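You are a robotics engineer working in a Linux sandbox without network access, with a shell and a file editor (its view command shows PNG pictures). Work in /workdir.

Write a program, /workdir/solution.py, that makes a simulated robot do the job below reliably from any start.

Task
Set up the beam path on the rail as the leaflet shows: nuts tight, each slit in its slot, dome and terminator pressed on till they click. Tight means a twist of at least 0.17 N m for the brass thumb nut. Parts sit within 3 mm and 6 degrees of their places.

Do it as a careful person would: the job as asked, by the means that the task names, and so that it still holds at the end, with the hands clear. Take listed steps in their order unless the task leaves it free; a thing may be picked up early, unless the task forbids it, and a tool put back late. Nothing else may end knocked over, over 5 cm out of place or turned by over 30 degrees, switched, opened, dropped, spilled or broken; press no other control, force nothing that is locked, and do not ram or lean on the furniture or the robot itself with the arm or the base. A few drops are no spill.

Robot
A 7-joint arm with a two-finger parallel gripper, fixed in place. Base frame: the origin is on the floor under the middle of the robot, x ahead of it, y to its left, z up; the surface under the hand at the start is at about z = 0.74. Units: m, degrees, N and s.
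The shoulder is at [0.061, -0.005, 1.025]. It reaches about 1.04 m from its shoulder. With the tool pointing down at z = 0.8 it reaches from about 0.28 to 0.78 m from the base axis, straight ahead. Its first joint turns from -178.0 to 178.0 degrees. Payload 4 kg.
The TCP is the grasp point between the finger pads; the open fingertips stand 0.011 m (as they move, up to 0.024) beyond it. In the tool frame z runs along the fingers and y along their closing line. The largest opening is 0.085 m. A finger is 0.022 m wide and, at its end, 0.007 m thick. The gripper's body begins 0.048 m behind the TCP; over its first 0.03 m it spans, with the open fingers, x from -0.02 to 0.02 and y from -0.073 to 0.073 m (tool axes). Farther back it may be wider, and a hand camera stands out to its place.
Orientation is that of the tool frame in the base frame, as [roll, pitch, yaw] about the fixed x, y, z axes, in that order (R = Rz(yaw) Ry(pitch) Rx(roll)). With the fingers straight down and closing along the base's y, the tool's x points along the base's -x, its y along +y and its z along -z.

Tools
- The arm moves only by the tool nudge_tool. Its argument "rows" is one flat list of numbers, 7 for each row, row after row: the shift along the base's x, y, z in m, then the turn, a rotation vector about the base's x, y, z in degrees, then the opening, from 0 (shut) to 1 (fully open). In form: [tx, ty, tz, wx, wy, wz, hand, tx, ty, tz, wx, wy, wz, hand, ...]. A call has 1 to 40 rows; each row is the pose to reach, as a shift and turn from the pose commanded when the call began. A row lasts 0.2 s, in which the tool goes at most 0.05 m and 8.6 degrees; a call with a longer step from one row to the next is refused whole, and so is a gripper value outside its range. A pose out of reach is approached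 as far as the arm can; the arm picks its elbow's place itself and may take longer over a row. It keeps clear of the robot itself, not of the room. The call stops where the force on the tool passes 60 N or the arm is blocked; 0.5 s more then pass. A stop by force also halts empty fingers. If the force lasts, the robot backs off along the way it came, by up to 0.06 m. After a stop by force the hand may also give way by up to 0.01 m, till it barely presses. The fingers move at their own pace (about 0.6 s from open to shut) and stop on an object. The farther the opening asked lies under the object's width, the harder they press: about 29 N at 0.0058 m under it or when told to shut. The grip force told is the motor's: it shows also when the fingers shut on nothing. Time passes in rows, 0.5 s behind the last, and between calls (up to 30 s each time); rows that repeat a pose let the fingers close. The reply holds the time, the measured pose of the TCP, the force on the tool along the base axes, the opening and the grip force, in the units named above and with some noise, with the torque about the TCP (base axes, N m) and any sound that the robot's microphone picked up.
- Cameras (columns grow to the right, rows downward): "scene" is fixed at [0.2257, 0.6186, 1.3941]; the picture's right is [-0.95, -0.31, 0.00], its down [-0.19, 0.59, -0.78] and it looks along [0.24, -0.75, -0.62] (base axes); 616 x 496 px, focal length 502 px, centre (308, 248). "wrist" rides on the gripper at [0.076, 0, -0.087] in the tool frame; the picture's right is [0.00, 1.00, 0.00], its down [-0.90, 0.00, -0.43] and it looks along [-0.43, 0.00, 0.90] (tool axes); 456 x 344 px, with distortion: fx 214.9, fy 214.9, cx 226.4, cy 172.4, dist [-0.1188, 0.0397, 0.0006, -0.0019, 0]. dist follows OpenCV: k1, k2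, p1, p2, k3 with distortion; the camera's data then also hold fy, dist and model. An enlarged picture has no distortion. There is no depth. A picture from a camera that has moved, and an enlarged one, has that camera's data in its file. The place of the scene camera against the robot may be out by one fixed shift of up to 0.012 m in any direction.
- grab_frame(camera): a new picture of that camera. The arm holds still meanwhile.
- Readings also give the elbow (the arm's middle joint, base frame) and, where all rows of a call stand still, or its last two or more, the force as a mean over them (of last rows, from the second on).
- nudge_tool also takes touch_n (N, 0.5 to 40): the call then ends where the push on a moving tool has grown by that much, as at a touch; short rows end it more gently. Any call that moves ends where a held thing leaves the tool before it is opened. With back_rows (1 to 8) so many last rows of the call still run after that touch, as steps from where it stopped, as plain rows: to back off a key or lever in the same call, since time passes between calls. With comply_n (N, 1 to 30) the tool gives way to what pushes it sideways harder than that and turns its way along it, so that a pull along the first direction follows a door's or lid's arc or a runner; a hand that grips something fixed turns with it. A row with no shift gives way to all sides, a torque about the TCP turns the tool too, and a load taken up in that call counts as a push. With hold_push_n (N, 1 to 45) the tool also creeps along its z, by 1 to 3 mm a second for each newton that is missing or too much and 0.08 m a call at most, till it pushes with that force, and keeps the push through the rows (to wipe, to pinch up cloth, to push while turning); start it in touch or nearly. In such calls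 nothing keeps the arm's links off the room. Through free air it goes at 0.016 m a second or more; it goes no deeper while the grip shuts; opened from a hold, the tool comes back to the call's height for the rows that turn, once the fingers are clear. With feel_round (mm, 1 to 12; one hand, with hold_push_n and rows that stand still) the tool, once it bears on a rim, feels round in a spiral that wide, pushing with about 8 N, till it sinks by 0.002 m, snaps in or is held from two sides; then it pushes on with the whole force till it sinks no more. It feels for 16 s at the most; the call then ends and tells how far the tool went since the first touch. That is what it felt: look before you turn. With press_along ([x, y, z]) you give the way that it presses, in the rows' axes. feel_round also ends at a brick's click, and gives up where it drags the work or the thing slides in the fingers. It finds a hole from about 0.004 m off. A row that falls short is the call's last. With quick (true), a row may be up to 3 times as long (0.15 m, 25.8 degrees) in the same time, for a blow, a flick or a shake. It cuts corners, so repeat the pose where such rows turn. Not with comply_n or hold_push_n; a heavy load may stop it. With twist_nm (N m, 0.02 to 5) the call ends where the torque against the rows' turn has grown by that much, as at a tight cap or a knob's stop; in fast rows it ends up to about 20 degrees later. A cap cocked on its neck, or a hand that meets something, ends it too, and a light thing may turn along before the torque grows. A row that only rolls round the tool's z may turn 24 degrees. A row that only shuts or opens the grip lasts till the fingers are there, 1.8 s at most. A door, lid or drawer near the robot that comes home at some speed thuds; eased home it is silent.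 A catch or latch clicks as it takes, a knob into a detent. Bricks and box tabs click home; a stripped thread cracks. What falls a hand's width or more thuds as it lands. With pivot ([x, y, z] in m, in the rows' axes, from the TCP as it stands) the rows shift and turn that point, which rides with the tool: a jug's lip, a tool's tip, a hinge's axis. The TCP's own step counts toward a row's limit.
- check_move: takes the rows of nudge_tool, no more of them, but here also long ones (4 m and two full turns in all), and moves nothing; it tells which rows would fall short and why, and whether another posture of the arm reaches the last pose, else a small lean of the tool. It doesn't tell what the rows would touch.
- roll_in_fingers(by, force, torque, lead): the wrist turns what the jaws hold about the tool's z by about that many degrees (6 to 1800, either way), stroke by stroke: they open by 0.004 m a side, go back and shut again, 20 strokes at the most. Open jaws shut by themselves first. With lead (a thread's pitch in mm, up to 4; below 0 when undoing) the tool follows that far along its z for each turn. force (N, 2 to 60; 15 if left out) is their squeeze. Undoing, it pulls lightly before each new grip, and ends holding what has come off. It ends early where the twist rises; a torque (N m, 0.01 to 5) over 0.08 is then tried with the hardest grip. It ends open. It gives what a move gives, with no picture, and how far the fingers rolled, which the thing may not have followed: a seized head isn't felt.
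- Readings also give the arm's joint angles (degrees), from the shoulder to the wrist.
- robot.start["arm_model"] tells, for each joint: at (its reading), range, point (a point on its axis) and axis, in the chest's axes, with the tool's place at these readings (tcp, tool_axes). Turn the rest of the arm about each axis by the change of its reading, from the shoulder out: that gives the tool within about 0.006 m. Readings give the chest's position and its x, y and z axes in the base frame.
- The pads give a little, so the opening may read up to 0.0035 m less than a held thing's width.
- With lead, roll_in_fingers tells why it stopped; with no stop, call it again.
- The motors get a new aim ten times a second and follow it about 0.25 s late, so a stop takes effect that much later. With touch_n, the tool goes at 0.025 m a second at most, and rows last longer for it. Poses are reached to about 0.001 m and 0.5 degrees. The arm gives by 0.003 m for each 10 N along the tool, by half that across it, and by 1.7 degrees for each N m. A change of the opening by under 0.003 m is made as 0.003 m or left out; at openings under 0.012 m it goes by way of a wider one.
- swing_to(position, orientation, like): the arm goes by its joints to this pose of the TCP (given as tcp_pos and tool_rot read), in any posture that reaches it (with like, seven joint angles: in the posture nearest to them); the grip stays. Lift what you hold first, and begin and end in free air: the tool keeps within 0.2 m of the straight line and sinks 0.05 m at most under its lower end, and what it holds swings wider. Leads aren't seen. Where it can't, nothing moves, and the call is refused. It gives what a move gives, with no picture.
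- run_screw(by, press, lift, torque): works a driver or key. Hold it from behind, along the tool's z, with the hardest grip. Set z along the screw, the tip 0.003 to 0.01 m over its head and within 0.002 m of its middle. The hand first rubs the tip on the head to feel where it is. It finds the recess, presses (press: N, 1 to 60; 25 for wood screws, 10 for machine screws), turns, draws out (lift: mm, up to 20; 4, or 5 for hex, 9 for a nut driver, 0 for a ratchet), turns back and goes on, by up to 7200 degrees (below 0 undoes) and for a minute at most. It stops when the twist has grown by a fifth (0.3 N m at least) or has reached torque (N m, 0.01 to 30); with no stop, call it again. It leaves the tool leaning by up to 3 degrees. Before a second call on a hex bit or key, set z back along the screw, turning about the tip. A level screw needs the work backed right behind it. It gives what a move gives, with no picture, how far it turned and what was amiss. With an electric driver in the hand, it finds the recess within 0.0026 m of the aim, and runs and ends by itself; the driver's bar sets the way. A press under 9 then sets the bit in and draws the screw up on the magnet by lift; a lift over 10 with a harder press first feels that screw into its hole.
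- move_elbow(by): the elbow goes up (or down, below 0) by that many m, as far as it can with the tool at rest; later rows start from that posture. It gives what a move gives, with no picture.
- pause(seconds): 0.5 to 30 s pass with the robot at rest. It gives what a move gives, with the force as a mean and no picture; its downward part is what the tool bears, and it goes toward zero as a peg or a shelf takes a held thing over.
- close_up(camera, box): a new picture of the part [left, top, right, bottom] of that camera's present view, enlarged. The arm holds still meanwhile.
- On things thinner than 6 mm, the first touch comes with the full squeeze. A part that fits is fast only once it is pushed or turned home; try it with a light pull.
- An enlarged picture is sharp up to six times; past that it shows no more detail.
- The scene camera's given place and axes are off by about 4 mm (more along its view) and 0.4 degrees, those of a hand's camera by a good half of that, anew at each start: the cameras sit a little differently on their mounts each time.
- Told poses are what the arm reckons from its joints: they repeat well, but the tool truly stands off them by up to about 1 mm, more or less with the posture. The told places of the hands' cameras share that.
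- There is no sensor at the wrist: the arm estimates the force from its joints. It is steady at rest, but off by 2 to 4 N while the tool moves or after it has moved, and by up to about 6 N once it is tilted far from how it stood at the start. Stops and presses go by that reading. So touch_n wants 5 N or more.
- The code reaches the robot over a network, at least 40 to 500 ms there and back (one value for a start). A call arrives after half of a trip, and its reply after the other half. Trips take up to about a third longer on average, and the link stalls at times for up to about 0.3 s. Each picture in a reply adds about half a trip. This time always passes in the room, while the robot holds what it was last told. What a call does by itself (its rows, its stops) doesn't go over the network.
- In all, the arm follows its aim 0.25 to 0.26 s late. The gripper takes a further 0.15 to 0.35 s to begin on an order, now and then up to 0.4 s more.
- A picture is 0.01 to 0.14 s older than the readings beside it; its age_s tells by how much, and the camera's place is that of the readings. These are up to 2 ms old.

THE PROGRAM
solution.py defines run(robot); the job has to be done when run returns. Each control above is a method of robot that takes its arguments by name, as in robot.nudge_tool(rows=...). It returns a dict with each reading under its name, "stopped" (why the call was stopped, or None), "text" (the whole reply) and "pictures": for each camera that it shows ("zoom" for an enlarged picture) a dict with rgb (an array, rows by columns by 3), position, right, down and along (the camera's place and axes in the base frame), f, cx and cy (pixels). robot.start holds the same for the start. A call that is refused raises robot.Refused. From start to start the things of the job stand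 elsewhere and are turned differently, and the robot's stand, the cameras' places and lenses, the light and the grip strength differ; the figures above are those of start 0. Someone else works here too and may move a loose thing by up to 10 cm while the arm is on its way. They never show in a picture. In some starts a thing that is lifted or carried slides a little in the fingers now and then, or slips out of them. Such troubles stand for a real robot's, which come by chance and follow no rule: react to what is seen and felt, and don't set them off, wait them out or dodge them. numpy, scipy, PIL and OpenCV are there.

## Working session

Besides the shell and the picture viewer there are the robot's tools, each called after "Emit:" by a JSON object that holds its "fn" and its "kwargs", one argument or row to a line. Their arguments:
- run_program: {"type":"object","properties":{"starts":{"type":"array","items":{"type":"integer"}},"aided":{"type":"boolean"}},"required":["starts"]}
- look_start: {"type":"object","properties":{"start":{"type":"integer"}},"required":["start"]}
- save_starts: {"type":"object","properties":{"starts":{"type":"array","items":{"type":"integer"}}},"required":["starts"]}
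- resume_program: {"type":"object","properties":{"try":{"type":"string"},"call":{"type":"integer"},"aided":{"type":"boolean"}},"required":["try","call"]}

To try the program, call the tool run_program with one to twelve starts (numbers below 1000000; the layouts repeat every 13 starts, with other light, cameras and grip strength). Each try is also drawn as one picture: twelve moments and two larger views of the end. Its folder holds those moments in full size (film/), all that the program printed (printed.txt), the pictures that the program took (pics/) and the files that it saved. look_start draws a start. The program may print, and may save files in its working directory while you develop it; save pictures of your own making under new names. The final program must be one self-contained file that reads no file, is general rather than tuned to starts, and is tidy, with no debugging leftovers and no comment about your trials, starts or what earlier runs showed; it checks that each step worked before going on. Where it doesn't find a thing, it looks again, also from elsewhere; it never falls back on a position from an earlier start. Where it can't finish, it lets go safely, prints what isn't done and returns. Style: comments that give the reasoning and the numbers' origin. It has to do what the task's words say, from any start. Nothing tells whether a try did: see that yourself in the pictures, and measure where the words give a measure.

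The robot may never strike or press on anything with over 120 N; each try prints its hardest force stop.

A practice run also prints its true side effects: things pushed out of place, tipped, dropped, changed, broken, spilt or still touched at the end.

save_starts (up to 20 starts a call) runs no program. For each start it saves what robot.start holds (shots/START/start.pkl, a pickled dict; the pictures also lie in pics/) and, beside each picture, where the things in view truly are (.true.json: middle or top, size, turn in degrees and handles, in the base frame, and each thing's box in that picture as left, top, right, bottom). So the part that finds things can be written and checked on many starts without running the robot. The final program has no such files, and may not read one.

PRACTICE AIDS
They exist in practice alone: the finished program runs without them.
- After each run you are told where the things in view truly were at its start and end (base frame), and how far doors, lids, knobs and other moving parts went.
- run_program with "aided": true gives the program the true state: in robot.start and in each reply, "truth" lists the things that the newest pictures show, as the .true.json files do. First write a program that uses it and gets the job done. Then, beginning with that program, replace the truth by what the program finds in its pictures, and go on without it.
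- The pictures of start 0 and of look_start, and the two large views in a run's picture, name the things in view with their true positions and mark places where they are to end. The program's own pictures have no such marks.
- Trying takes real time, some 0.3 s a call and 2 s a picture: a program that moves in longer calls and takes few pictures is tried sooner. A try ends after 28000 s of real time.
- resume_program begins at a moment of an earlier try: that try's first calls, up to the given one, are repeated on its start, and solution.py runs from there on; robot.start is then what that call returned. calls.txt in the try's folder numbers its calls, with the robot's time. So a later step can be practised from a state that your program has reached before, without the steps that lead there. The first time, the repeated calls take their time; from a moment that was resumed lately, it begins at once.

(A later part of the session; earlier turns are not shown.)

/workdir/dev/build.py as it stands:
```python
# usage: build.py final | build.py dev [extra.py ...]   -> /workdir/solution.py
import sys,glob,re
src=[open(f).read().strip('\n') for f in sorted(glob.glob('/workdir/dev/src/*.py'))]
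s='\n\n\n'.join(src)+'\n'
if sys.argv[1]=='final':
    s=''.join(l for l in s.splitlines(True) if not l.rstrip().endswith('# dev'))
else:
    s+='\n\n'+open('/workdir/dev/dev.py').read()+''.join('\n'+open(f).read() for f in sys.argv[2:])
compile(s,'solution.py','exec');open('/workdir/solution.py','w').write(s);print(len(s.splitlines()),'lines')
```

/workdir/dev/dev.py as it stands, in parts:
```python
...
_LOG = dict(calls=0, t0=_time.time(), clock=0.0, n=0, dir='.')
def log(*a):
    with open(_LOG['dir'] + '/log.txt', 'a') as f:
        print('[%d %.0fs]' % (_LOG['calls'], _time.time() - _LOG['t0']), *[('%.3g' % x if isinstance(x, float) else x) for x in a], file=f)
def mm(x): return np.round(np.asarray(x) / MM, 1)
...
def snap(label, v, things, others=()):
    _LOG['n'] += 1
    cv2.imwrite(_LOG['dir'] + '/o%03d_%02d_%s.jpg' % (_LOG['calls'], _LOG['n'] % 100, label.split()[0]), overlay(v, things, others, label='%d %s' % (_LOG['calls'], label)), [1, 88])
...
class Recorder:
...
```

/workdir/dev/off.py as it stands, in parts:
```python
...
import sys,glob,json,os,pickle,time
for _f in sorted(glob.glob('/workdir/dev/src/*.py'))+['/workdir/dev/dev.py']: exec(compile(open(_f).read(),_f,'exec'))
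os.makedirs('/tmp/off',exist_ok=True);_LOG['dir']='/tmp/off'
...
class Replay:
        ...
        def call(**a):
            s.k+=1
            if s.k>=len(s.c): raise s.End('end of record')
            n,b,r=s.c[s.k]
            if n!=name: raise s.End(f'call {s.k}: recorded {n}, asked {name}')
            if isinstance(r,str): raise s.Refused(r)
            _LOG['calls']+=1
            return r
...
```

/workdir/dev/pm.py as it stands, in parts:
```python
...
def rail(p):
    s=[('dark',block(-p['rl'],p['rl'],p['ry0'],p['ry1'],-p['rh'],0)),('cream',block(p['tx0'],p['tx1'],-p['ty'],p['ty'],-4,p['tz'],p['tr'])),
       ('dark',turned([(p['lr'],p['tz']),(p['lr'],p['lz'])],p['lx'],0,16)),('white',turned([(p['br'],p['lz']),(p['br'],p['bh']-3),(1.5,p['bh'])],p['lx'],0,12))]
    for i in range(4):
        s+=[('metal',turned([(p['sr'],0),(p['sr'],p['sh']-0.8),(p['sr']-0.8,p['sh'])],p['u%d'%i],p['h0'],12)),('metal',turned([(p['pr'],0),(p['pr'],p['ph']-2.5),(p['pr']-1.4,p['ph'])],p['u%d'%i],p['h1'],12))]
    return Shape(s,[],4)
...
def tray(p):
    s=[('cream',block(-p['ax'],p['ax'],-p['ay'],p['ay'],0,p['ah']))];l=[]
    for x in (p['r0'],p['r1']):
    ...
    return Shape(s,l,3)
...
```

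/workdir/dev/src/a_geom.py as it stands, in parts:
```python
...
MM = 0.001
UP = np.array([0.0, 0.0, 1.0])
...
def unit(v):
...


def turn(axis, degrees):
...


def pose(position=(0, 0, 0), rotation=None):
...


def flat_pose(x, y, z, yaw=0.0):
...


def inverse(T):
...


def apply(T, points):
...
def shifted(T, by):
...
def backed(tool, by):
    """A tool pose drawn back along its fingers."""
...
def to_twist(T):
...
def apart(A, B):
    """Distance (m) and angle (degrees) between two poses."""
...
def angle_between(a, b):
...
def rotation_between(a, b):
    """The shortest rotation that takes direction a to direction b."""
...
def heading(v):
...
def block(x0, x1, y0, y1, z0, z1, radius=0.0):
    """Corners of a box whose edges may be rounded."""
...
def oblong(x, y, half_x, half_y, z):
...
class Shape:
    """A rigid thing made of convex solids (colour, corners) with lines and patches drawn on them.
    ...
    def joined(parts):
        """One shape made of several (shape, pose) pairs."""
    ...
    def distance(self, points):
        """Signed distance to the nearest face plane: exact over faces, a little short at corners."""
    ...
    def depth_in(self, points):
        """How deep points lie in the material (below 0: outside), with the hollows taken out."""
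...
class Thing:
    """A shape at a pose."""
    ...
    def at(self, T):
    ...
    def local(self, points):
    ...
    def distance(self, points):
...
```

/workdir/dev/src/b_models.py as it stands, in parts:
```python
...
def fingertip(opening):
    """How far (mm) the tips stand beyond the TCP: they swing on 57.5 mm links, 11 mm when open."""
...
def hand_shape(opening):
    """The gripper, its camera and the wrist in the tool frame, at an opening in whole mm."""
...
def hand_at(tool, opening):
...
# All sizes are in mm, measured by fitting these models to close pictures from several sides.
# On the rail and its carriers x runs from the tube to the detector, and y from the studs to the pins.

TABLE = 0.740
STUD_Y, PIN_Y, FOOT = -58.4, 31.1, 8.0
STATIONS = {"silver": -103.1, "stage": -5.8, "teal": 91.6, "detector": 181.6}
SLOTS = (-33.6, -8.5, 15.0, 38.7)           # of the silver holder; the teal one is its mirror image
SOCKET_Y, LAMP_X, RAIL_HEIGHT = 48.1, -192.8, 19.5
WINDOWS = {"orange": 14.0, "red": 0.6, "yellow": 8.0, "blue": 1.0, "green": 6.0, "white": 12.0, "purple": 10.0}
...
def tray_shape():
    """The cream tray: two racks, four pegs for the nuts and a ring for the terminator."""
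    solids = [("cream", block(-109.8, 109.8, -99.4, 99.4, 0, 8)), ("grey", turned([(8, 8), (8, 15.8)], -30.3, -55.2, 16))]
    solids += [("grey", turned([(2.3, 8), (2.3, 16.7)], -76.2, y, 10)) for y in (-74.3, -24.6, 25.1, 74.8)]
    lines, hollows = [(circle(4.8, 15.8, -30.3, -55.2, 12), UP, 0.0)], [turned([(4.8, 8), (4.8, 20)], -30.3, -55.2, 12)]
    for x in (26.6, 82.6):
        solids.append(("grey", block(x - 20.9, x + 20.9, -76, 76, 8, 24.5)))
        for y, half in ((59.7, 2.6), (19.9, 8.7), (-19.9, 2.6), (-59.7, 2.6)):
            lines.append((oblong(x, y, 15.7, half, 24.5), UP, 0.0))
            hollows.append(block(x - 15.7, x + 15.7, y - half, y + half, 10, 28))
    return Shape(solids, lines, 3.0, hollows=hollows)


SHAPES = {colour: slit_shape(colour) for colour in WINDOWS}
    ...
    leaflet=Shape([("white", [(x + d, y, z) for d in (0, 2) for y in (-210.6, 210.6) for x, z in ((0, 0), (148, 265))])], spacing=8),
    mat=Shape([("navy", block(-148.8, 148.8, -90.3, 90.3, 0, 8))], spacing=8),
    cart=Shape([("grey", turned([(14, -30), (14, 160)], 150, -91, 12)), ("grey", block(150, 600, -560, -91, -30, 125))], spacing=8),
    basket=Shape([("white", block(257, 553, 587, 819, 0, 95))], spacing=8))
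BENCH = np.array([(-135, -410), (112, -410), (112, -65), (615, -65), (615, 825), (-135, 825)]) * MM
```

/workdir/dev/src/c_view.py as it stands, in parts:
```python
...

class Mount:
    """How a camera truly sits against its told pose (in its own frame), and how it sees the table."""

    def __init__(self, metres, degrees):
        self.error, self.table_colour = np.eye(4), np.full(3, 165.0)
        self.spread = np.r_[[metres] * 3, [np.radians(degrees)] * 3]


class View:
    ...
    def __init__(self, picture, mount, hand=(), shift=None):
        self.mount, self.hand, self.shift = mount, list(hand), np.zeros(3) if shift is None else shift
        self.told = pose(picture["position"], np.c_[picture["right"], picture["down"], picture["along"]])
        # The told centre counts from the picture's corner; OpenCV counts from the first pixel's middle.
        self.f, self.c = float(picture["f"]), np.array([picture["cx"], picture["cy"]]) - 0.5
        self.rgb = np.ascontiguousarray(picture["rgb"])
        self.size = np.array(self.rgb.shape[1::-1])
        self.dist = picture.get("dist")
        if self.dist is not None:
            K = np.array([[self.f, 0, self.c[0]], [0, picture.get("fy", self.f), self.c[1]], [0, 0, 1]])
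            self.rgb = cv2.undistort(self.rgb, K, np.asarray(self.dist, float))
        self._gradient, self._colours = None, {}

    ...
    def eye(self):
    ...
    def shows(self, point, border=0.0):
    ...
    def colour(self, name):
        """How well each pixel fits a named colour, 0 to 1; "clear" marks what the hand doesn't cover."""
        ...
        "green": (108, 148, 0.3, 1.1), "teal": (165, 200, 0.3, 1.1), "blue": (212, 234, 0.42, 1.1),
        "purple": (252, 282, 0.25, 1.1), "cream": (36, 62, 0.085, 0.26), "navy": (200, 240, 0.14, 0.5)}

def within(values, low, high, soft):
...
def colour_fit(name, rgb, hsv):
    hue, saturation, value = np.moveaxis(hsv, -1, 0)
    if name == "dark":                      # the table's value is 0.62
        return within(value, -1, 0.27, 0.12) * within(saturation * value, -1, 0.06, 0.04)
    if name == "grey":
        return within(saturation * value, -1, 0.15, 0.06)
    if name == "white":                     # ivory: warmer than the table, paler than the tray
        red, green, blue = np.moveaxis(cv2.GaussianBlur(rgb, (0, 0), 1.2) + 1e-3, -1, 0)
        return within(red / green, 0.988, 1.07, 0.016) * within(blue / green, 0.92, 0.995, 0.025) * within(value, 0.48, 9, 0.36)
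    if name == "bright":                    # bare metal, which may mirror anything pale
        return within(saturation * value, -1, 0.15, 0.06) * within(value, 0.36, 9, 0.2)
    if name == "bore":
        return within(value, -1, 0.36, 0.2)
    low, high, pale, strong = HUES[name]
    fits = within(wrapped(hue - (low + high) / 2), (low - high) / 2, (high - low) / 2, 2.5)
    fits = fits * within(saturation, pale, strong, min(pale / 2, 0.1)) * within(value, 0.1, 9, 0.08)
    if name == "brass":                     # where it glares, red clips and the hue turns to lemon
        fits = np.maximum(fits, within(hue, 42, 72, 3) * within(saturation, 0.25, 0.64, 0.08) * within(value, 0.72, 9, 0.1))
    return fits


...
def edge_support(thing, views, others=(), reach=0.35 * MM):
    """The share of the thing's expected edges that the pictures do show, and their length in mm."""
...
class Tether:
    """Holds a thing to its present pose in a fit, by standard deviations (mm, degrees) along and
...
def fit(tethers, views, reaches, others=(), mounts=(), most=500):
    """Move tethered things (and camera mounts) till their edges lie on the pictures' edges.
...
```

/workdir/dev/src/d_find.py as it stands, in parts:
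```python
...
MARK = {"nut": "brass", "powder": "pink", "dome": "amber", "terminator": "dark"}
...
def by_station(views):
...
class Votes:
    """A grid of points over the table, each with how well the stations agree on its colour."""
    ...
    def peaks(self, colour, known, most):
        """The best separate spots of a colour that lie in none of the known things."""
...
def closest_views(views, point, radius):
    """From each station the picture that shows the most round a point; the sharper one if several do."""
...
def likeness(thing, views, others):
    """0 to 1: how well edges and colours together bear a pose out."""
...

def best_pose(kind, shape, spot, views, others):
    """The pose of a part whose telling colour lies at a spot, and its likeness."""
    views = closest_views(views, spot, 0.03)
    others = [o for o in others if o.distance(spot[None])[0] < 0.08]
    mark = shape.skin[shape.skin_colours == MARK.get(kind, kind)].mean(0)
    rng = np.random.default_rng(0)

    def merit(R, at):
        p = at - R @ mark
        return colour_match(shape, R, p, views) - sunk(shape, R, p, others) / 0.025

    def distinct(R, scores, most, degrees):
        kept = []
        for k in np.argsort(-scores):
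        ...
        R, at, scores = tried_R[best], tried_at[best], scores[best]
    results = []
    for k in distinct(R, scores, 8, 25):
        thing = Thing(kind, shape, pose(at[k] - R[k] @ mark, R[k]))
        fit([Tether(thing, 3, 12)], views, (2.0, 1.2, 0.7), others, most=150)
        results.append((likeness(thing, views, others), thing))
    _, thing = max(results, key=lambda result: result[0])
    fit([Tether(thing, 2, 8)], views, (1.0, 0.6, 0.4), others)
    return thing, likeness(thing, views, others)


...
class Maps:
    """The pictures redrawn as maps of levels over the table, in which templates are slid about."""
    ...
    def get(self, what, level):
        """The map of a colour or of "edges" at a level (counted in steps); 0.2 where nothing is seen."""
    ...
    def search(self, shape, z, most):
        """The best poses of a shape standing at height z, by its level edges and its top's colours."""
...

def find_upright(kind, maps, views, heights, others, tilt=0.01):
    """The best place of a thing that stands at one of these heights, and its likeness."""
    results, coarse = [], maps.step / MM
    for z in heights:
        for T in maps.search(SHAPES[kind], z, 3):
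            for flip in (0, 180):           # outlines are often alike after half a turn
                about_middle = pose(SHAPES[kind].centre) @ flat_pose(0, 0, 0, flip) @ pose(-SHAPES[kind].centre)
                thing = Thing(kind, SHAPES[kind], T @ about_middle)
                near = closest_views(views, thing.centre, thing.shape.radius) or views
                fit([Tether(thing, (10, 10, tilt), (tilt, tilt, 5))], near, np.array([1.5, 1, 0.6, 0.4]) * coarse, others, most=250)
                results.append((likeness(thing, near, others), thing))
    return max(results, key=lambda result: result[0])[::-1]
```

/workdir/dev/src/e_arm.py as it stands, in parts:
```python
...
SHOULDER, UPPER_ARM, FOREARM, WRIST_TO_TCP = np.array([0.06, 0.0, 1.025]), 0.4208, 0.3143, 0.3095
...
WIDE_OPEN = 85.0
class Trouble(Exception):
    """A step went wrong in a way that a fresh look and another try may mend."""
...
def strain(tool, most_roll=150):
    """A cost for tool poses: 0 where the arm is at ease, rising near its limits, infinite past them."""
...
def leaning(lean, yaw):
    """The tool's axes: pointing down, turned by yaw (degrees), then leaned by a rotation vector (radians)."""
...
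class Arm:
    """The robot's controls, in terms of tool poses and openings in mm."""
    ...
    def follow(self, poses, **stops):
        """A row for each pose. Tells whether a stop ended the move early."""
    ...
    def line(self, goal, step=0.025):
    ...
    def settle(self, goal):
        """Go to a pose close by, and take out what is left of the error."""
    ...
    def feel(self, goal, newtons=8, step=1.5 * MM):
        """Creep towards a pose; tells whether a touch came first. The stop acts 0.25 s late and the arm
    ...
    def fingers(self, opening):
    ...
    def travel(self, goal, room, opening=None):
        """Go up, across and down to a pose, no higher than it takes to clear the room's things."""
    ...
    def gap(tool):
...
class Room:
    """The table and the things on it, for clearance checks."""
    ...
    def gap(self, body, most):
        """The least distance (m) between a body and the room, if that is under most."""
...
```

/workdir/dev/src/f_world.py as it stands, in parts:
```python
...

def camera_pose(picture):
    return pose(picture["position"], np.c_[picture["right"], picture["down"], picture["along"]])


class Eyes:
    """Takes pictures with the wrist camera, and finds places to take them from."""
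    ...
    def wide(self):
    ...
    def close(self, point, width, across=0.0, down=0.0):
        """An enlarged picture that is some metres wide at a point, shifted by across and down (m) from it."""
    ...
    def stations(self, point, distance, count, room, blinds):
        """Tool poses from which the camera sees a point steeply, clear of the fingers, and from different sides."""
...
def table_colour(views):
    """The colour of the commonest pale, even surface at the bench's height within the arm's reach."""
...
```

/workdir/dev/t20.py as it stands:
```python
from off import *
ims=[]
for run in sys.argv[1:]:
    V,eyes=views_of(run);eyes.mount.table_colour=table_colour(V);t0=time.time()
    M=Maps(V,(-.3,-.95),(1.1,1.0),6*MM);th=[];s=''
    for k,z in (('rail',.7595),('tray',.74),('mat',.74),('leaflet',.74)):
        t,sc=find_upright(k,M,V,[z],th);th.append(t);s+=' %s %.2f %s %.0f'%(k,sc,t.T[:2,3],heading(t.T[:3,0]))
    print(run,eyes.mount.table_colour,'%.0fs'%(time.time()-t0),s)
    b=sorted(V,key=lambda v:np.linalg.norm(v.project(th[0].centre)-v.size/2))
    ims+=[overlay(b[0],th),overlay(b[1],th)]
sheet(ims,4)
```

View /workdir/pics/m.png

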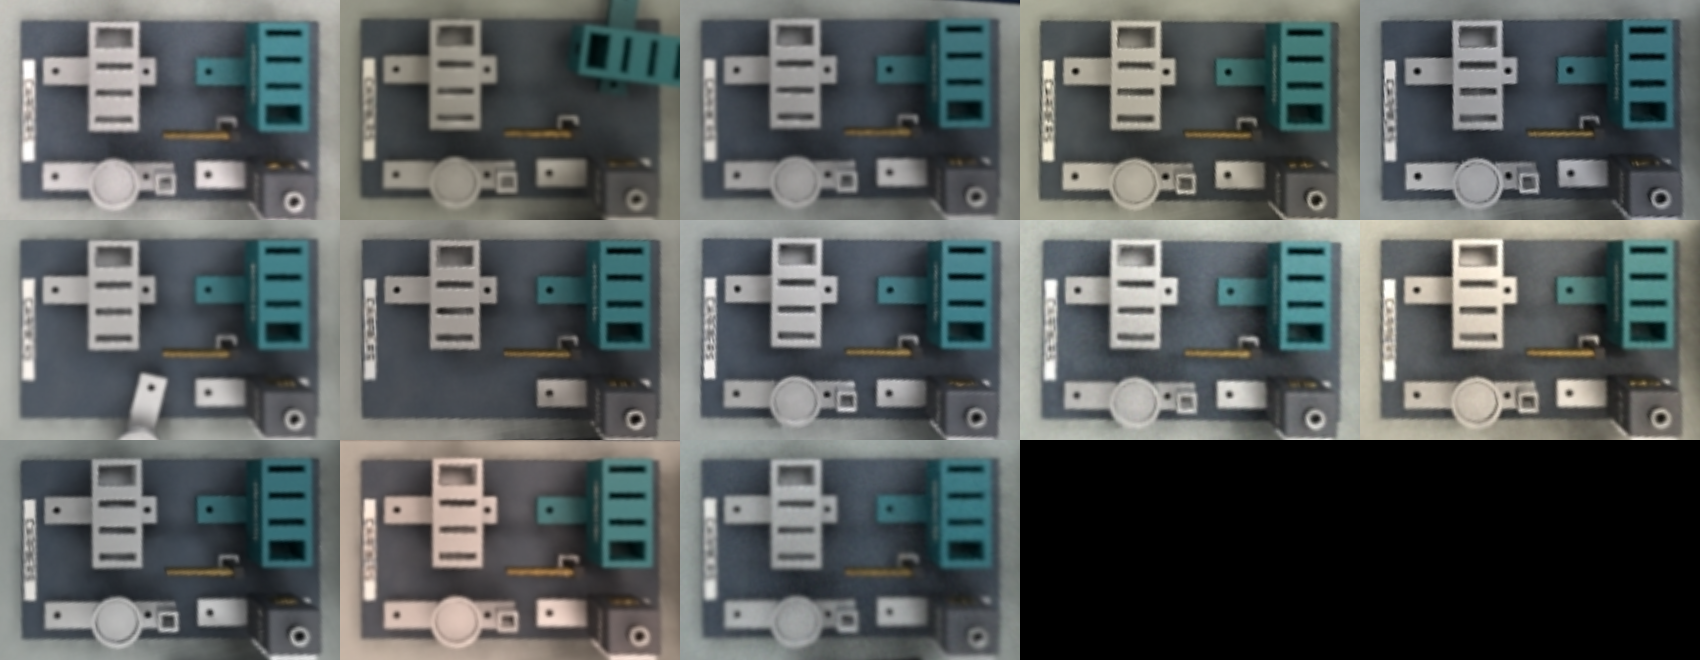

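```bash
cd /workdir && python3 - <<'E'
p='dev/src/c_view.py';s=open(p).read()
s=s.replace('"navy": (200, 240, 0.14, 0.5)','"navy": (197, 229, 0.11, 0.33)')
s=s.replace('''    if name == "bore":''','''    if name == "table":
        return within(saturation, -1, 0.1, 0.03) * within(value, 0.48, 0.74, 0.06)
    if name == "bore":''')
s=s.replace('''        self.told = pose(picture["position"], np.c_[picture["right"], picture["down"], picture["along"]])
''','''        self.told = camera_pose(picture)
''')
s=s.replace('''class Mount:''','''def camera_pose(picture):
    return pose(picture["position"], np.c_[picture["right"], picture["down"], picture["along"]])


class Mount:''')
open(p,'w').write(s)
p='dev/src/b_models.py';s=open(p).read()
s=s.replace('''    mat=Shape([("navy", block(-148.8, 148.8, -90.3, 90.3, 0, 8))], spacing=8),
''','''    mat=Shape([("navy", block(-148.8, 148.8, -90.3, 90.3, 0, 8)), ("grey", block(49, 65, -20, -4, 8, 24))], spacing=6,
              patches=[("bright", oblong(-141, 0, 6, 50, 8), UP)], hollows=[block(50, 64, -19, -5, 8, 28)]),
    easel=Shape([("white", [(x, y, z) for y in (-222, 222) for x, z in ((-12, 0), (143, 280), (175, 280), (260, 0))])], spacing=8),
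''')
s=s.replace("BENCH = np.array([(-135, -410), (112, -410), (112, -65), (615, -65), (615, 825), (-135, 825)]) * MM","")
open(p,'w').write(s)
p='dev/src/f_world.py';s=open(p).read()
s=s.replace('''def camera_pose(picture):
    return pose(picture["position"], np.c_[picture["right"], picture["down"], picture["along"]])


''','')
s+='''

# ------------------------------------------------------------------ what lies where

# In the order in which they are looked for: what is found first can't be mistaken for what follows.
LARGE = {"teal": 1, "silver": 1, "detector": 1, "stage": 1, "screen": 1}
SMALL = {"red": 1, "blue": 1, "green": 1, "purple": 1, "orange": 2, "powder": 1, "dome": 1, "yellow": 1, "nut": 4,
         "terminator": 1, "white": 1}
# Likeness: a right pose scores over 0.43 from close by; a right part in a wrong pose, 0.2 to 0.4.
SURE, POSSIBLE = 0.43, 0.22


class Bench:
    """What is known of the things on the bench, and the ways to look at them."""

    def __init__(self, arm):
        self.arm, self.eyes = arm, Eyes(arm)
        self.rail = self.tray = self.mat = self.bare_table = None
        self.furniture, self.loose, self.mounted, self.last_seen = [], [], [], {}

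    def things(self, *but):
        return [t for t in [self.rail, self.tray, self.mat] + self.mounted + self.loose if t not in but]

    def room(self, *but):
        return Room(self.things(*but) + self.furniture)

    def missing(self, kind):
        held = [self.arm.held] if self.arm.held else []
        return {**LARGE, **SMALL}[kind] - sum(t.name == kind for t in self.loose + self.mounted + held)

    def forget(self, thing):
        self.last_seen[thing.name] = thing.centre
        for group in (self.loose, self.mounted):
            if thing in group:
                group.remove(thing)

    def overview(self):
        """Sweep the camera high over the bench, ever farther round, till the large things are found."""
        arm, views = self.arm, []
        arm.line(shifted(arm.tool, max(1.15 - arm.tool[2, 3], 0) * UP))
        side = 1 if arm.tool[1, 3] > 0 else -1
        for azimuths in ((60, 30, 0, -30, -60), (-90, -120), (90, 120)):
            for azimuth in np.multiply(azimuths, side):
                # Leaning out by 36 degrees, the picture runs from the robot's foot to the leaflet's top.
                arm.swing(flat_pose(*SHOULDER[:2], 0, azimuth) @ pose((0.44, 0, 1.22), leaning((0, -np.radians(36), 0), 180)))
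                views.append(self.eyes.wide())
            self.eyes.mount.table_colour = table_colour(views)
            maps, found = Maps(views, (-0.6, -1.05), (1.1, 1.05), 6 * MM), []
            for kind in ("rail", "tray", "mat", "leaflet"):
                found.append(find_upright(kind, maps, views, [TABLE + RAIL_HEIGHT * MM * (kind == "rail")], found))
            log("overview", [(t.name, round(t.likeness, 2), t.T[:2, 3], round(heading(t.T[:3, 0]))) for t in found])  # dev
            if min(t.likeness for t in found) > POSSIBLE:
                self.rail, self.tray, self.mat, leaflet = found
                self.furniture = [Thing("easel", SHAPES["easel"], leaflet.T)]
                self.furniture += [Thing(kind, SHAPES[kind], self.tray.T) for kind in ("cart", "basket")]
                bare = ndimage.distance_transform_edt(ndimage.median_filter(maps.get("table", 0), 3) > 0.55) * maps.step
                self.bare_table = np.stack(np.broadcast_arrays(maps.xs, maps.ys[:, None], TABLE, bare), -1)[::3, ::3].reshape(-1, 4)
                return views
        raise Trouble("the rail, the two trays and the leaflet were not all found")

    def survey(self):
        """Find everything, and how the camera truly sits on the hand."""
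        views = self.overview()
        places = sorted([(self.tray.centre, 0.22), (self.mat.centre, 0.17)], key=lambda p: np.linalg.norm(p[0] - self.arm.tool[:3, 3]))
        scans = [self.scan(*place) for place in places]
        views += scans[0] + scans[1]
        # Known to lie flat on the bench, these three fix the camera's height as well.
        for reaches in ((5, 4, 3, 2), (1.4, 1, 0.7, 0.5)):
            fit([Tether(t, (8, 8, 0.05), (0.03, 0.03, 2)) for t in self.things()], views, reaches, mounts=[self.eyes.mount])
        log("mount", mm(self.eyes.mount.error[:3, 3]), np.degrees(to_twist(self.eyes.mount.error)[3:]))  # dev
        for (centre, half), scan in sorted(zip(places, scans), key=lambda pair: pair[0][1]):
            self.take_stock(scan, centre, half + 0.05, SMALL if half > 0.2 else LARGE)
        for thing in list(self.loose):
            if thing in self.loose and thing.likeness < SURE and thing.name in SMALL:
                self.inspect(thing)

    def scan(self, centre, half):
        """Enlarged pictures of a square of the bench, from three sides."""
        def tiles(size):                    # 35 mm of overlap: every part shows whole, or nearly, in one
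            count = math.ceil((2 * half - 0.035) / (size - 0.035))
            return (np.arange(count) - (count - 1) / 2) * min(size - 0.035, 2 * half / count)

        width, views, room = min(0.24, 3 * half), [], self.room()
        for tool in self.eyes.stations(centre, 0.36 if half > 0.08 else 0.26, 3, room, self.furniture + [self.rail]):
            try:
                self.arm.travel(tool, room, WIDE_OPEN)
            except Trouble:
                log("no way to a station")  # dev
                continue
            views += [self.eyes.close(centre, width, across, down) for across in tiles(width) for down in tiles(0.754 * width)]
        if len(by_station(views)) < 2:
            raise Trouble("a place on the bench can't be seen from two sides")
        return views

    def confirm(self, thing, views):
        """Refit a thing that should still rest where it was, and tell whether it does."""
        trial, others = thing.at(thing.T), self.things(thing)
        fit([Tether(trial, (1.5, 1.5, 0.4), (1.5, 1.5, 3))], views, (2.2, 1.4, 0.9, 0.6, 0.45), others)
        score = likeness(trial, views, others)
        log("confirm", thing.name, "was", thing.likeness, "now", score, "moved", mm(trial.centre - thing.centre), apart(trial.T, thing.T)[1])  # dev
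        snap("confirm %s %.2f" % (thing.name, score), views[0], [trial], others)  # dev
        if score > 0.7 * min(thing.likeness, SURE):
            thing.T = trial.T
            return True
        return False

    def take_stock(self, views, centre, half, kinds):
        """Check the parts known to lie in a scanned square, and look in it for the missing ones."""
        def shown(thing):
            return [v for v in closest_views(views, thing.centre, thing.shape.radius) if v.shows(thing.centre, 0.01)]

        for thing in list(self.loose):
            if len(shown(thing)) >= 2 and not self.confirm(thing, shown(thing)):
                self.forget(thing)
        low, high = np.r_[centre[:2] - half, TABLE + 0.003], np.r_[centre[:2] + half, TABLE + 0.11]
        maps, votes, new = Maps(views, low, high, 2.5 * MM), Votes(views, low, high), []
        for kind in (kind for kind in kinds if self.missing(kind)):
            if kind in LARGE:
                found = [find_large(kind, maps, views, self.things())]
            else:
                spare = 4 if kind in ("white", "terminator") else 1     # their colours are common ones
                found = [best_pose(kind, spot, views, self.things())
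                         for spot in votes.peaks(MARK.get(kind, kind), self.things(), self.missing(kind) + spare)]
            log("  candidates", kind, [round(t.likeness, 2) for t in found])  # dev
            for thing in sorted(found, key=lambda t: -t.likeness):
                if self.missing(kind) and thing.likeness > POSSIBLE and all(
                        np.linalg.norm(thing.centre - t.centre) > 0.011 for t in self.loose if t.name == kind):
                    self.loose.append(thing)
                    new.append(thing)
        for thing in new:                   # with the neighbours known, what they hide no longer counts against a pose
            thing.likeness = likeness(thing, closest_views(views, thing.centre, 0.03), self.things())
            if thing.name in SMALL and thing.likeness < SURE + 0.07:
                again = best_pose(thing.name, apply(thing.T, mark_of(thing.name)), views, self.things(thing))
                if again.likeness > thing.likeness:
                    thing.T, thing.likeness = again.T, again.likeness
            log("found", thing.name, thing.likeness, thing.centre, "tilt", round(angle_between(thing.T[:3, 2], UP)))  # dev
            snap("found %s %.2f" % (thing.name, thing.likeness), (closest_views(views, thing.centre, 0.03) or views)[0], [thing], self.things())  # dev

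    def inspect(self, thing):
        """Work out a part's pose anew, from close by."""
        centre = thing.centre
        views = self.scan(centre, thing.shape.radius + 0.012)
        self.forget(thing)
        self.take_stock(views, centre, thing.shape.radius + 0.03, [thing.name])

    def hunt(self, kind):
        """Look for a missing part: round where it was last seen, then ever farther off."""
        start = self.last_seen.get(kind, self.mat.centre if kind in LARGE else self.tray.centre)
        spots = self.bare_table[(self.bare_table[:, 3] > 0.02) & (np.hypot(*self.bare_table[:, :2].T) < 0.85), :3]
        spots = np.vstack([np.r_[start[:2], TABLE], self.rail.centre, self.tray.centre, self.mat.centre, spots])
        centre = spots[0]
        while self.missing(kind) and len(spots):
            log("hunt", kind, centre)  # dev
            try:
                centre = np.r_[centre[:2], TABLE + 0.02]
                self.take_stock(self.scan(centre, 0.15), centre, 0.19, {**LARGE, **SMALL})
            except Trouble:
                pass
            spots = spots[np.linalg.norm((spots - centre)[:, :2], axis=1) > 0.18]
            if len(spots):
                centre = spots[np.linalg.norm(spots - start, axis=1).argmin()]
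            if any(t.name == kind for t in self.loose):
                return

    def free_spots(self, near):
        """Bare places on the bench, well within reach and far from other things: the best first."""
        spots = self.bare_table[(self.bare_table[:, 3] > 0.045) & (np.abs(np.hypot(*self.bare_table[:, :2].T) - 0.53) < 0.17), :3]
        clear = np.min([t.distance(spots + 0.01 * UP) for t in self.room().things], 0)
        cost = np.maximum(0.1 - clear, 0) / 0.01 + np.linalg.norm(spots - near, axis=1) / 0.1 + np.abs(np.hypot(*spots[:, :2].T) - 0.53) / 0.05
        while len(spots):
            spot = spots[cost.argmin()]
            yield spot
            far = np.linalg.norm(spots - spot, axis=1) > 0.1
            spots, cost = spots[far], cost[far]

    def refit_rail(self, views, others=()):
        """Fit the rail and all that is mounted on it as one body; tell whether it was about where it should be."""
        group = [self.rail] + self.mounted
        whole = Thing("rail", Shape.joined([(t.shape, inverse(self.rail.T) @ t.T) for t in group]), self.rail.T)
        others = self.things(*group) + list(others)
        fit([Tether(whole, (1.5, 1.5, 0.3), (0.15, 0.15, 0.5))], views, (2.5, 1.5, 0.9, 0.6, 0.45), others, most=900)
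        support, _ = edge_support(whole, views, others, 0.5 * MM)
        log("rail support", support, "moved", mm(whole.centre - apply(self.rail.T, whole.shape.centre)), apart(whole.T, self.rail.T)[1])  # dev
        if support > 0.25:
            self.move_rail(whole.T)
        return support > 0.25

    def move_rail(self, T):
        change = T @ inverse(self.rail.T)
        for thing in [self.rail] + self.mounted:
            thing.T = change @ thing.T
'''
open(p,'w').write(s)

p='dev/src/d_find.py';s=open(p).read()
s=s.replace('''def best_pose(kind, shape, spot, views, others):
    """The pose of a part whose telling colour lies at a spot, and its likeness."""
    views = closest_views(views, spot, 0.03)
    others = [o for o in others if o.distance(spot[None])[0] < 0.08]
    mark = shape.skin[shape.skin_colours == MARK.get(kind, kind)].mean(0)
''','''def mark_of(kind):
    """The middle of a part's telling colour."""
    return SHAPES[kind].skin[SHAPES[kind].skin_colours == MARK.get(kind, kind)].mean(0)


def best_pose(kind, spot, views, others):
    """The part whose telling colour lies at a spot, in its likeliest pose."""
    shape, mark, views = SHAPES[kind], mark_of(kind), closest_views(views, spot, 0.03)
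    others = [o for o in others if o.distance(spot[None])[0] < 0.08]
''')
s=s.replace('''    return thing, likeness(thing, views, others)
''','''    thing.likeness = likeness(thing, views, others)
    return thing
''')
old=s[s.index("def find_upright("):]
s=s.replace(old,'''def find_upright(kind, maps, views, heights, others, tilt=0.01, rest=np.eye(4)):
    """A thing at its likeliest place, standing (or lying as rest says) at one of these heights."""
    shape, results = Shape.joined([(SHAPES[kind], rest)]), []
    for z in heights:
        for T in maps.search(shape, z, 3):
            for flip in (0, 180):           # outlines are often alike after half a turn
                thing = Thing(kind, SHAPES[kind], T @ pose(shape.centre) @ flat_pose(0, 0, 0, flip) @ pose(-shape.centre) @ rest)
                near = closest_views(views, thing.centre, shape.radius) or views
                fit([Tether(thing, (10, 10, tilt), (tilt, tilt, 5))], near, np.array([1.5, 1, 0.6, 0.4]) * maps.step / MM, others, most=250)
                thing.likeness = likeness(thing, near, others)
                results.append(thing)
    return max(results, key=lambda thing: thing.likeness)


def find_large(kind, maps, views, others):
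    """A carrier or the screen: standing on the bench, a tray or the rail, or else fallen over."""
    best = None
    for rest in [np.eye(4)] + [rest for rest, _ in rests(kind) if rest[2, 2] < 0.99]:
        thing = find_upright(kind, maps, views, TABLE + np.array([8, 0, RAIL_HEIGHT]) * MM, others, 3, rest)
        near = closest_views(views, thing.centre, thing.shape.radius) or views
        fit([Tether(thing, 2, 3)], near, (1.2, 0.8, 0.6, 0.45), others)
        thing.likeness = likeness(thing, near, others)
        best = thing if best is None or thing.likeness > best.likeness else best
        if best.likeness > (0.3 if kind == "screen" else 0.43):
            break
    return best


@functools.cache
def rests(kind):
    """The ways that a part can rest on the level z = 0, with the angle that would tip it: the most upright first."""
    shape, found = SHAPES[kind], {}
    weights = [ConvexHull(corners).volume for _, corners in shape.solids]
    middle = np.average([(corners.min(0) + corners.max(0)) / 2 for _, corners in shape.solids], 0, weights)
    for plane in np.unique(ConvexHull(shape.corners).equations.round(5), axis=0):
        R = rotation_between(plane[:3], -UP)
        corners = (shape.corners - middle) @ R.T
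        height = -corners[:, 2].min()
        face = corners[corners[:, 2] < 0.05 * MM - height, :2]
        margin = -ConvexHull(face, qhull_options="QJ").equations[:, 2].max() if len(face) > 2 else 0
        way = tuple(np.round([plane[2]] if shape.round else [plane[2], *np.abs(plane[:2])] if kind in WINDOWS else plane[:3], 1))
        if margin > 0.04 * height and way not in found:
            found[way] = pose(height * UP - R @ middle, R), np.degrees(np.arctan2(margin, height))
    return sorted(found.values(), key=lambda rest: -rest[0][2, 2])
''')
open(p,'w').write(s)
E
cat > dev/src/g_plan.py <<'E'

# ------------------------------------------------------------------ planning grasps

def pinches(kind):
    """Where the pads can hold a part: the axis they close along (0 is x, 1 is y), the width, and the
    flat faces there as (from, to) along the other level axis and (from, to) in height, all in mm."""
    if kind in WINDOWS:
        plate, cap = (8, 8) if kind == "orange" else (2, 4.5)
        return [(1, 30, [(1 - cap, cap - 1, 33, 45), (0.5 - plate, plate - 0.5, 1, 32)]),
                (0, 2 * cap, [(-14, 14, 1 if kind == "orange" else 33, 45)])]
    return {"silver": [(1, 44, [(-14, 14, 20, 48)])], "teal": [(1, 44, [(-14, 14, 20, 48)])],
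            "stage": [(0, 47.4, [(-2, 2, 19.5, 29)])], "detector": [(1, 46, [(-14, 14, 30, 59)])],
            "screen": [(0, 10, [(-4, 4, 26, 49)])], "nut": [(1, 24.8, [(-1, 1, 5.5, 15)])],
            "powder": [(1, 35, [(-1.5, 1.5, 0.5, 13.5)])], "dome": [(1, 24.8, [(-1, 1, 0.5, 15.5)])],
            "terminator": [(1, 15.2, [(-1, 1, 7.5, 24)])]}[kind]


def symmetries(kind):
    count = 24 if SHAPES[kind].round else 2 if kind in WINDOWS else 1
    return np.array([flat_pose(0, 0, 0, 360 * k / count) for k in range(count)])


@functools.cache
def grasps(kind):
    """Tool poses in a part's frame that hold it, with their widths (mm) and a cost for a poor hold."""
    tools, widths, costs = [], [], []
    for axis, width, faces in pinches(kind):
        closing, level = np.eye(3)[axis], np.eye(3)[1 - axis]
        face = np.array([u * level + z * UP for u0, u1, z0, z1 in faces
                         for u in np.linspace(u0, u1, round(u1 - u0) + 1) for z in np.linspace(z0, z1, round(z1 - z0) + 1)])
        for lean, depth, aside in itertools.product(range(-165, 181, 15), (4.5, 6, 7.5, 9, 11, 14, 18), (0, -4, 4, -8, 8)):
            z = turn(closing, lean) @ -UP
            x, tip = np.cross(closing, z), (face @ z).min() + depth
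            middle = (face[face @ z <= tip] @ x).mean() + aside if lean else aside
            held = face[(face @ z <= tip) & (np.abs(face @ x - middle) <= 10.5)]
            # What keeps the part from swinging between the pads is how far the held patch spreads.
            spread = np.sqrt(held.var(0).sum()) if len(held) > 4 else 0
            if spread > 1.5 and tip < (face @ z).max() + 9:
                position = ((tip - fingertip(width)) * z + middle * x) * MM
                for side in (1, -1) if len(symmetries(kind)) == 1 else (1,):
                    tools.append(pose(position, np.c_[side * x, side * closing, z]))
                    widths.append(width)
                    costs.append(6 / spread + 4 / depth + (aside / 8) ** 2 * 0.5 + min(abs(lean) / 45, 2) * 0.5)
    return np.array(tools), np.array(widths), np.array(costs)


def awkwardness(tools, widths):
    """A cost for tool poses (grasps by copies) from the arm's strain and the hand's lean; infinite into the table."""
    lean = angle_between(tools[..., :3, 2], -UP)
    cost = np.where(lean < 66, (lean / 40) ** 2, np.inf)
    for width in np.unique(widths):
        rows, columns = np.nonzero(np.isfinite(cost) & (widths == width)[:, None])
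        some = tools[rows, columns]
        lowest = (some[:, 2, :3] @ hand_shape(round(width)).corners.T).min(1, initial=np.inf) + some[:, 2, 3]
        cost[rows, columns] += np.where(lowest > TABLE + 0.6 * MM, strain(some), np.inf)
    return cost


class Surroundings:
    """Clearance costs: fingers may all but graze what is heavy, and keep farther from what is loose."""

    def __init__(self, bench, *but, least=1.0):
        self.firm = Room(t for t in bench.room(*but).things if t not in bench.loose)
        self.loose = Room(t for t in bench.loose if t not in but)
        self.least = least

    def cost(self, hands):
        firm, loose = 2.0, 4.0
        for hand in hands:
            firm = min(firm, self.firm.gap(hand, firm * MM) / MM)
            loose = min(loose, self.loose.gap(hand, loose * MM) / MM) if firm > 0.6 else loose
            if firm <= 0.6 or loose < self.least:
                return np.inf
        return 0.3 * (2 - firm) ** 2 + 0.15 * (4 - loose) ** 2


class Move:
    """How to take a part and where to bring it."""

    def __init__(self, cost, grasp, width, goal, pick_opening, place_opening, short):
        self.cost, self.grasp, self.width, self.goal = cost, grasp, width, goal
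        self.pick_opening, self.place_opening, self.short = pick_opening, place_opening, short


def plan_move(thing, goals, around, shorts=(0,), goal_costs=0.0, straight=False):
    """The cheapest grasp that is free both where the part lies and at one of the goals, or None.

    The part may be let go some mm short of its goal (shorts) where it then slides home by itself.
    """
    tools, widths, costs = grasps(thing.name)
    if straight:
        kept = (tools[:, 2, 2] < -0.999) & (np.abs(tools[:, :2, 3]).max(1) < 0.1 * MM)
        tools, widths, costs = tools[kept], widths[kept], costs[kept]
    copies = symmetries(thing.name)
    picks, places = (thing.T @ copies)[None] @ tools[:, None], goals[None] @ tools[:, None]
    pick_costs, place_costs = awkwardness(picks, widths), awkwardness(places, widths) + goal_costs
    itself = Room([thing])

    def pick(tool, width):
        shut = around.cost([hand_at(tool, width)])
        for spare, cost in ((12, 0), (6, 0.7)) if np.isfinite(shut) else ():
            cost += around.cost(hand_at(backed(tool, back), width + spare) for back in (0, 0.012, 0.03, 0.055))
            if np.isfinite(cost) and itself.gap(hand_at(tool, width + spare), MM) >= MM:
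                return max(cost, shut), width + spare
        return np.inf, None

    def place(tool, width):
        for short, (spare, cost) in itertools.product(shorts, ((10, 0), (6, 0.3))):
            cost += around.cost(hand_at(shifted(tool, (short + rise) * MM * UP), width + wider)
                                for rise, wider in ((0, 0), (0, spare), (15, spare), (40, spare)))
            if np.isfinite(cost):
                return cost + 0.2 * short, (width + spare, short * MM)
        return np.inf, None

    def cheapest(check, poses, rough, width, limit):
        found = None
        for k in np.argsort(rough):
            if rough[k] >= limit:
                break
            cost, how = check(poses[k], width)
            if rough[k] + cost < limit:
                limit, found = rough[k] + cost, (rough[k] + cost, k, how)
        return found

    # The rough costs are lower bounds, so clearances need checking only till no grasp can do better.
    best, limit, bounds = None, np.inf, costs + pick_costs.min(1) + place_costs.min(1)
    for g in np.argsort(bounds):
        if bounds[g] >= limit:
            break
        put = cheapest(place, places[g], place_costs[g], widths[g], limit - costs[g] - pick_costs[g].min())
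        take = put and cheapest(pick, picks[g], pick_costs[g], widths[g], limit - costs[g] - put[0])
        if take:
            best = Move(costs[g] + put[0] + take[0], copies[take[1]] @ tools[g], widths[g],
                        goals[put[1]] @ inverse(copies[take[1]]), take[2], *put[2])
            limit = best.cost - 0.15        # a gain smaller than this isn't worth the search
    return best


def level_roll(thing):
    """Turn a round part's frame about its axis till its y lies level, as the pads best close that way."""
    z = thing.T[:3, 2]
    if thing.shape.round and abs(z[2]) < 0.99:
        y = unit(np.cross(UP, z))
        thing.T = pose(thing.T[:3, 3], np.c_[np.cross(y, z), y, z])


def lying_on(thing, others):
    """The loose things that a straight lift of this one would carry along or throw over."""
    def overlap(other, rise):
        return other.shape.depth_in(other.local(apply(thing.T, thing.shape.probes) + rise * MM * UP)).max()

    return [o for o in others if o is not thing and np.linalg.norm(o.centre - thing.centre) < o.shape.radius + thing.shape.radius
            and o.centre[2] > thing.centre[2] and max(overlap(o, rise) for rise in (3, 6, 10, 15, 20)) > max(overlap(o, 0), 0) + 1.8 * MM]


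def plan_parking(thing, seat_pose, spot, around, straight):
    """A move that sets a part down on a bare spot so that it can be taken better from there, or None."""
    tools, widths, costs = grasps(thing.name)
    copies = symmetries(thing.name)
    onward = costs + awkwardness((seat_pose @ copies)[None] @ tools[:, None], widths).min(1)
    usable = np.isfinite(onward) & ((tools[:, 2, 2] < -0.999) | (not straight))
    # A thin slit stands on a 4 mm edge, so it is rather laid down than stood up.
    for rest, _ in sorted(rests(thing.name), key=lambda r: angle_between(r[0][:3, 2], UP) + 100 * (r[1] < 5 and not thing.shape.round)):
        parked = [thing.at(flat_pose(*spot, yaw) @ rest) for yaw in range(0, 360, 360 if thing.shape.round and rest[2, 2] > 0.99 else 30)]
        for part in parked:
            level_roll(part)
        goals = np.array([part.T @ copies for part in parked])
        after = [(onward[usable, None] + awkwardness(poses[None] @ tools[usable, None], widths[usable])).min(initial=30) for poses in goals]
        move = plan_move(thing, goals.reshape(-1, 4, 4), around, (0, 1.5), np.repeat(after, len(copies)))
        if move:
            return move
    return None
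E
cat > dev/src/h_job.py <<'E'

# ------------------------------------------------------------------ the job

class Seat:
    """Where a part belongs: a place (mm) on its host, how far above that it first can touch, and how far
    short of it the part may be let go."""

    def __init__(self, kind, host, place, entry, shorts=(0,)):
        self.kind, self.host, self.T = kind, host, pose(np.multiply(place, MM))
        self.entry, self.shorts, self.part = entry * MM, shorts, None


def seats():
    """The leaflet's steps 2 to 7, in its order."""
    slots = [("silver", x) for x in SLOTS] + [("teal", -x) for x in SLOTS[::-1]]
    colours = "orange", "red", "yellow", "blue", "green", "white", "purple", "orange"
    return ([Seat(kind, "rail", (x, 0, 0), 16.6) for kind, x in STATIONS.items()]
            + [Seat("nut", "rail", (x, STUD_Y, FOOT), 8.6) for x in STATIONS.values()]
            + [Seat(colour, host, (x, 0, 19), 29, (0, 3, 6, 10, 14)) for colour, (host, x) in zip(colours, slots)]
            + [Seat("powder", "stage", (0, 0, 22), 7, (0, 1.5, 3)), Seat("dome", "rail", (LAMP_X, 0, 70), 16),
               Seat("screen", "stage", (0, SOCKET_Y, 8), 19), Seat("terminator", "detector", (0, 0, 63.3), 6.7)])


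class Job:
    def __init__(self, robot):
        self.arm = Arm(robot)
        self.bench, self.seats = Bench(self.arm), seats()
        self.eyes = self.bench.eyes

    def host(self, seat):
        return next(t for t in self.bench.things() if t.name == seat.host)

    def seat_pose(self, seat):
        return self.host(seat).T @ seat.T

    # -- taking

    def plan(self, thing, seat):
        level_roll(thing)
        return plan_move(thing, self.seat_pose(seat) @ symmetries(seat.kind), Surroundings(self.bench, thing),
                         seat.shorts, straight=seat.kind == "nut")

    def plan_parking(self, thing, least=1.0):
        level_roll(thing)
        seat = next(s for s in self.seats if s.kind == thing.name and s.part is None)
        seat_pose = self.bench.rail.T @ pose((STATIONS.get(seat.host, 0) * MM, 0, 0)) @ seat.T
        for spot in itertools.islice(self.bench.free_spots(thing.centre), 2):
            move = plan_parking(thing, seat_pose, spot, Surroundings(self.bench, thing, least=least), thing.name == "nut")
            if move:
                return move
        return None

    def take(self, thing, move):
        """Look at a part once more from just above, grasp it and lift it."""
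        arm, bench = self.arm, self.bench
        log("take", thing.name, "cost", move.cost, "lean in part", round(angle_between(move.grasp[:3, 2], -UP)), "lean", round(angle_between((thing.T @ move.grasp)[:3, 2], -UP)), "tip", mm(backed(move.grasp, -fingertip(move.width) * MM)[:3, 3]), move.pick_opening, move.place_opening, move.short)  # dev
        arm.travel(backed(thing.T @ move.grasp, 0.055), bench.room(), move.pick_opening)
        before = thing.T
        if not bench.confirm(thing, [self.eyes.close(thing.centre, 3.2 * thing.shape.radius + 0.02)]):
            bench.forget(thing)
            raise Trouble(f"the {thing.name} part is not as it was")
        if apart(before, thing.T)[0] > 2.5 * MM or apart(before, thing.T)[1] > 6:
            raise Trouble(f"the {thing.name} part has shifted")
        grasp = thing.T @ move.grasp
        arm.settle(backed(grasp, 0.04))
        touched = arm.feel(grasp, step=2 * MM)
        log("  at grasp: touched", touched, mm(arm.tool[:3, 3] - grasp[:3, 3]), apart(arm.tool, grasp)[1], "joints", arm.joints, "force", arm.force)  # dev
        if touched and apart(arm.tool, grasp)[0] > 2 * MM:
            arm.line(backed(grasp, 0.055))
            bench.forget(thing)
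            raise Trouble(f"the fingers met something on their way to the {thing.name} part")
        if not touched:
            arm.settle(grasp)
        held = thing.at(inverse(arm.tool) @ thing.T)
        arm.fingers(0)
        log("  width", arm.opening, "of", move.width, "force", arm.force)  # dev
        bench.forget(thing)
        if not move.width - 4.5 < arm.opening < move.width + 1.5:
            arm.fingers(max(move.pick_opening, arm.opening + 6))
            arm.line(backed(grasp, 0.055))
            raise Trouble(f"the fingers did not close properly on the {thing.name} part")
        arm.held, arm.grip = held, arm.opening
        if arm.feel(shifted(arm.tool, 0.022 * UP), 12, 3 * MM):
            log("  stopped in the lift", arm.text)  # dev

    # -- putting

    def measure_held(self, view):
        """Fit the held part in a picture. The pads square it up, but it can slide and swing between them."""
        arm, others, results = self.arm, self.bench.things(), []
        pads = backed(arm.tool, -0.016)
        starts = itertools.product((0, -5, 5), (0, 5, -5, 10), (0, -12, 12, -25, 25))
        for x, z, swing in starts:
            load = arm.load.at(pads @ pose((x * MM, 0, z * MM), turn((0, 1, 0), swing)) @ inverse(pads) @ arm.load.T)
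            fit([Tether(load, (1.5, 1, 1.5), (1, 4, 1.5), pads)], [view], (2.5, 1.5, 0.9, 0.6, 0.45), others, most=300)
            results.append((likeness(load, [view], others), load))
            if len(results) == 1 and results[0][0] > SURE:
                break
        score, load = max(results, key=lambda result: result[0])
        log("  held", load.name, score, "first", results[0][0], "change in tool", mm((load.centre - arm.load.centre) @ arm.tool[:3, :3]), Rotation.from_matrix(arm.tool[:3, :3].T @ load.T[:3, :3] @ arm.held.T[:3, :3].T).as_rotvec(degrees=True))  # dev
        arm.held.T, arm.held.likeness = inverse(arm.tool) @ load.T, score

    def over(self, goal, rise):
        """The tool pose that holds the part so far above a goal."""
        return shifted(goal @ inverse(self.arm.held.T), rise * UP)

    def let_go(self, opening):
        """Open the fingers and rise clear. The part is taken to stay where it was held."""
        arm = self.arm
        part, arm.held = arm.load, None
        part.likeness = SURE
        arm.fingers(opening)
        arm.line(shifted(arm.tool, 0.05 * UP), 0.015)
        return part

    def unload(self):
        """Take the press off, or the hand would spring forward as it opens (0.3 mm a newton)."""
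        self.arm.follow([shifted(self.arm.tool, np.clip(self.arm.force[2] - 2, 0, 45) * 0.3 * MM * UP)])

    def park(self, move):
        arm = self.arm
        arm.travel(self.over(move.goal, 0.03), self.bench.room())
        self.measure_held(self.eyes.close(arm.load.centre, 3 * arm.held.shape.radius + 0.02))
        arm.settle(self.over(move.goal, 0.012))
        if arm.feel(self.over(move.goal, move.short - 1.5 * MM * (move.short == 0)), 6, 1 * MM):
            self.unload()
        log("  parked at", mm(arm.load.T[:3, 3] - move.goal[:3, 3]), arm.force)  # dev
        part = self.let_go(move.place_opening)
        part.T = move.goal
        self.bench.loose.append(part)

    def insert(self, seat, move):
        """Bring the held part over its seat, line it up by pictures, and lower it till it touches."""
        arm, bench, host = self.arm, self.bench, self.host(seat)
        in_host = inverse(host.T) @ move.goal
        # The first look is from above the tube's lamp, the highest thing on the rail, in case the rail was moved.
        high = max(bench.rail.T[2, 3] + 0.1 - move.goal[2, 3], seat.entry + 0.02)
        arm.travel(self.over(move.goal, high), bench.room())
        view = self.eyes.close((arm.load.centre + move.goal[:3, 3]) / 2, 0.22)
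        self.measure_held(view)
        if not bench.refit_rail([view], [arm.load]):
            raise Trouble("the rail is not where it was")
        snap("high", view, [arm.load, bench.rail] + bench.mounted)  # dev
        arm.settle(self.over(host.T @ in_host, seat.entry + 0.006))
        view = self.eyes.close(arm.load.T[:3, 3], 2.4 * arm.held.shape.radius + 0.045)
        self.measure_held(view)
        bench.refit_rail([view], [arm.load])
        snap("low", view, [arm.load, bench.rail] + bench.mounted)  # dev
        goal = host.T @ in_host
        arm.settle(self.over(goal, seat.entry + 0.003))
        log("  lined up", mm(host.local(arm.load.T[:3, 3]) - in_host[:3, 3]), "joints", arm.joints, "force", arm.force)  # dev
        touched = arm.feel(self.over(goal, move.short - 0.008 * (move.short == 0)), 8, 1.2 * MM)
        log("  touched", touched, "off seat", mm(host.local(arm.load.T[:3, 3]) - in_host[:3, 3]), "force", arm.force, arm.stopped)  # dev
        return touched

    def check(self, seat, part):
        """Look whether a part that was let go sits in its seat."""
        bench, goal = self.bench, self.seat_pose(seat)
        goal = min(goal @ symmetries(seat.kind), key=lambda T: apart(T, part.T)[1])
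        view = self.eyes.close(apply(goal, part.shape.centre), 2.4 * part.shape.radius + 0.045)
        part.T = goal
        bench.refit_rail([view], [part])
        part.T = goal = min(self.seat_pose(seat) @ symmetries(seat.kind), key=lambda T: apart(T, part.T)[1])
        fit([Tether(part, (0.7, 0.7, 1.5), 1.0)], [view], (2.2, 1.4, 0.9, 0.6, 0.45), bench.things())
        part.likeness = likeness(part, [view], bench.things())
        log("  check", part.name, part.likeness, "off seat", mm((part.T - goal)[:3, 3] @ bench.rail.T[:3, :3]), apart(part.T, goal)[1])  # dev
        snap("check %s %.2f" % (part.name, part.likeness), view, [part, bench.rail] + bench.mounted)  # dev
        seat.part = part
        bench.mounted.append(part)

    def screw_down(self):
        arm = self.arm
        part, arm.held = arm.load, None
        for _ in range(4):
            arm.call("roll_in_fingers", by=1800, lead=1.0, torque=0.25)
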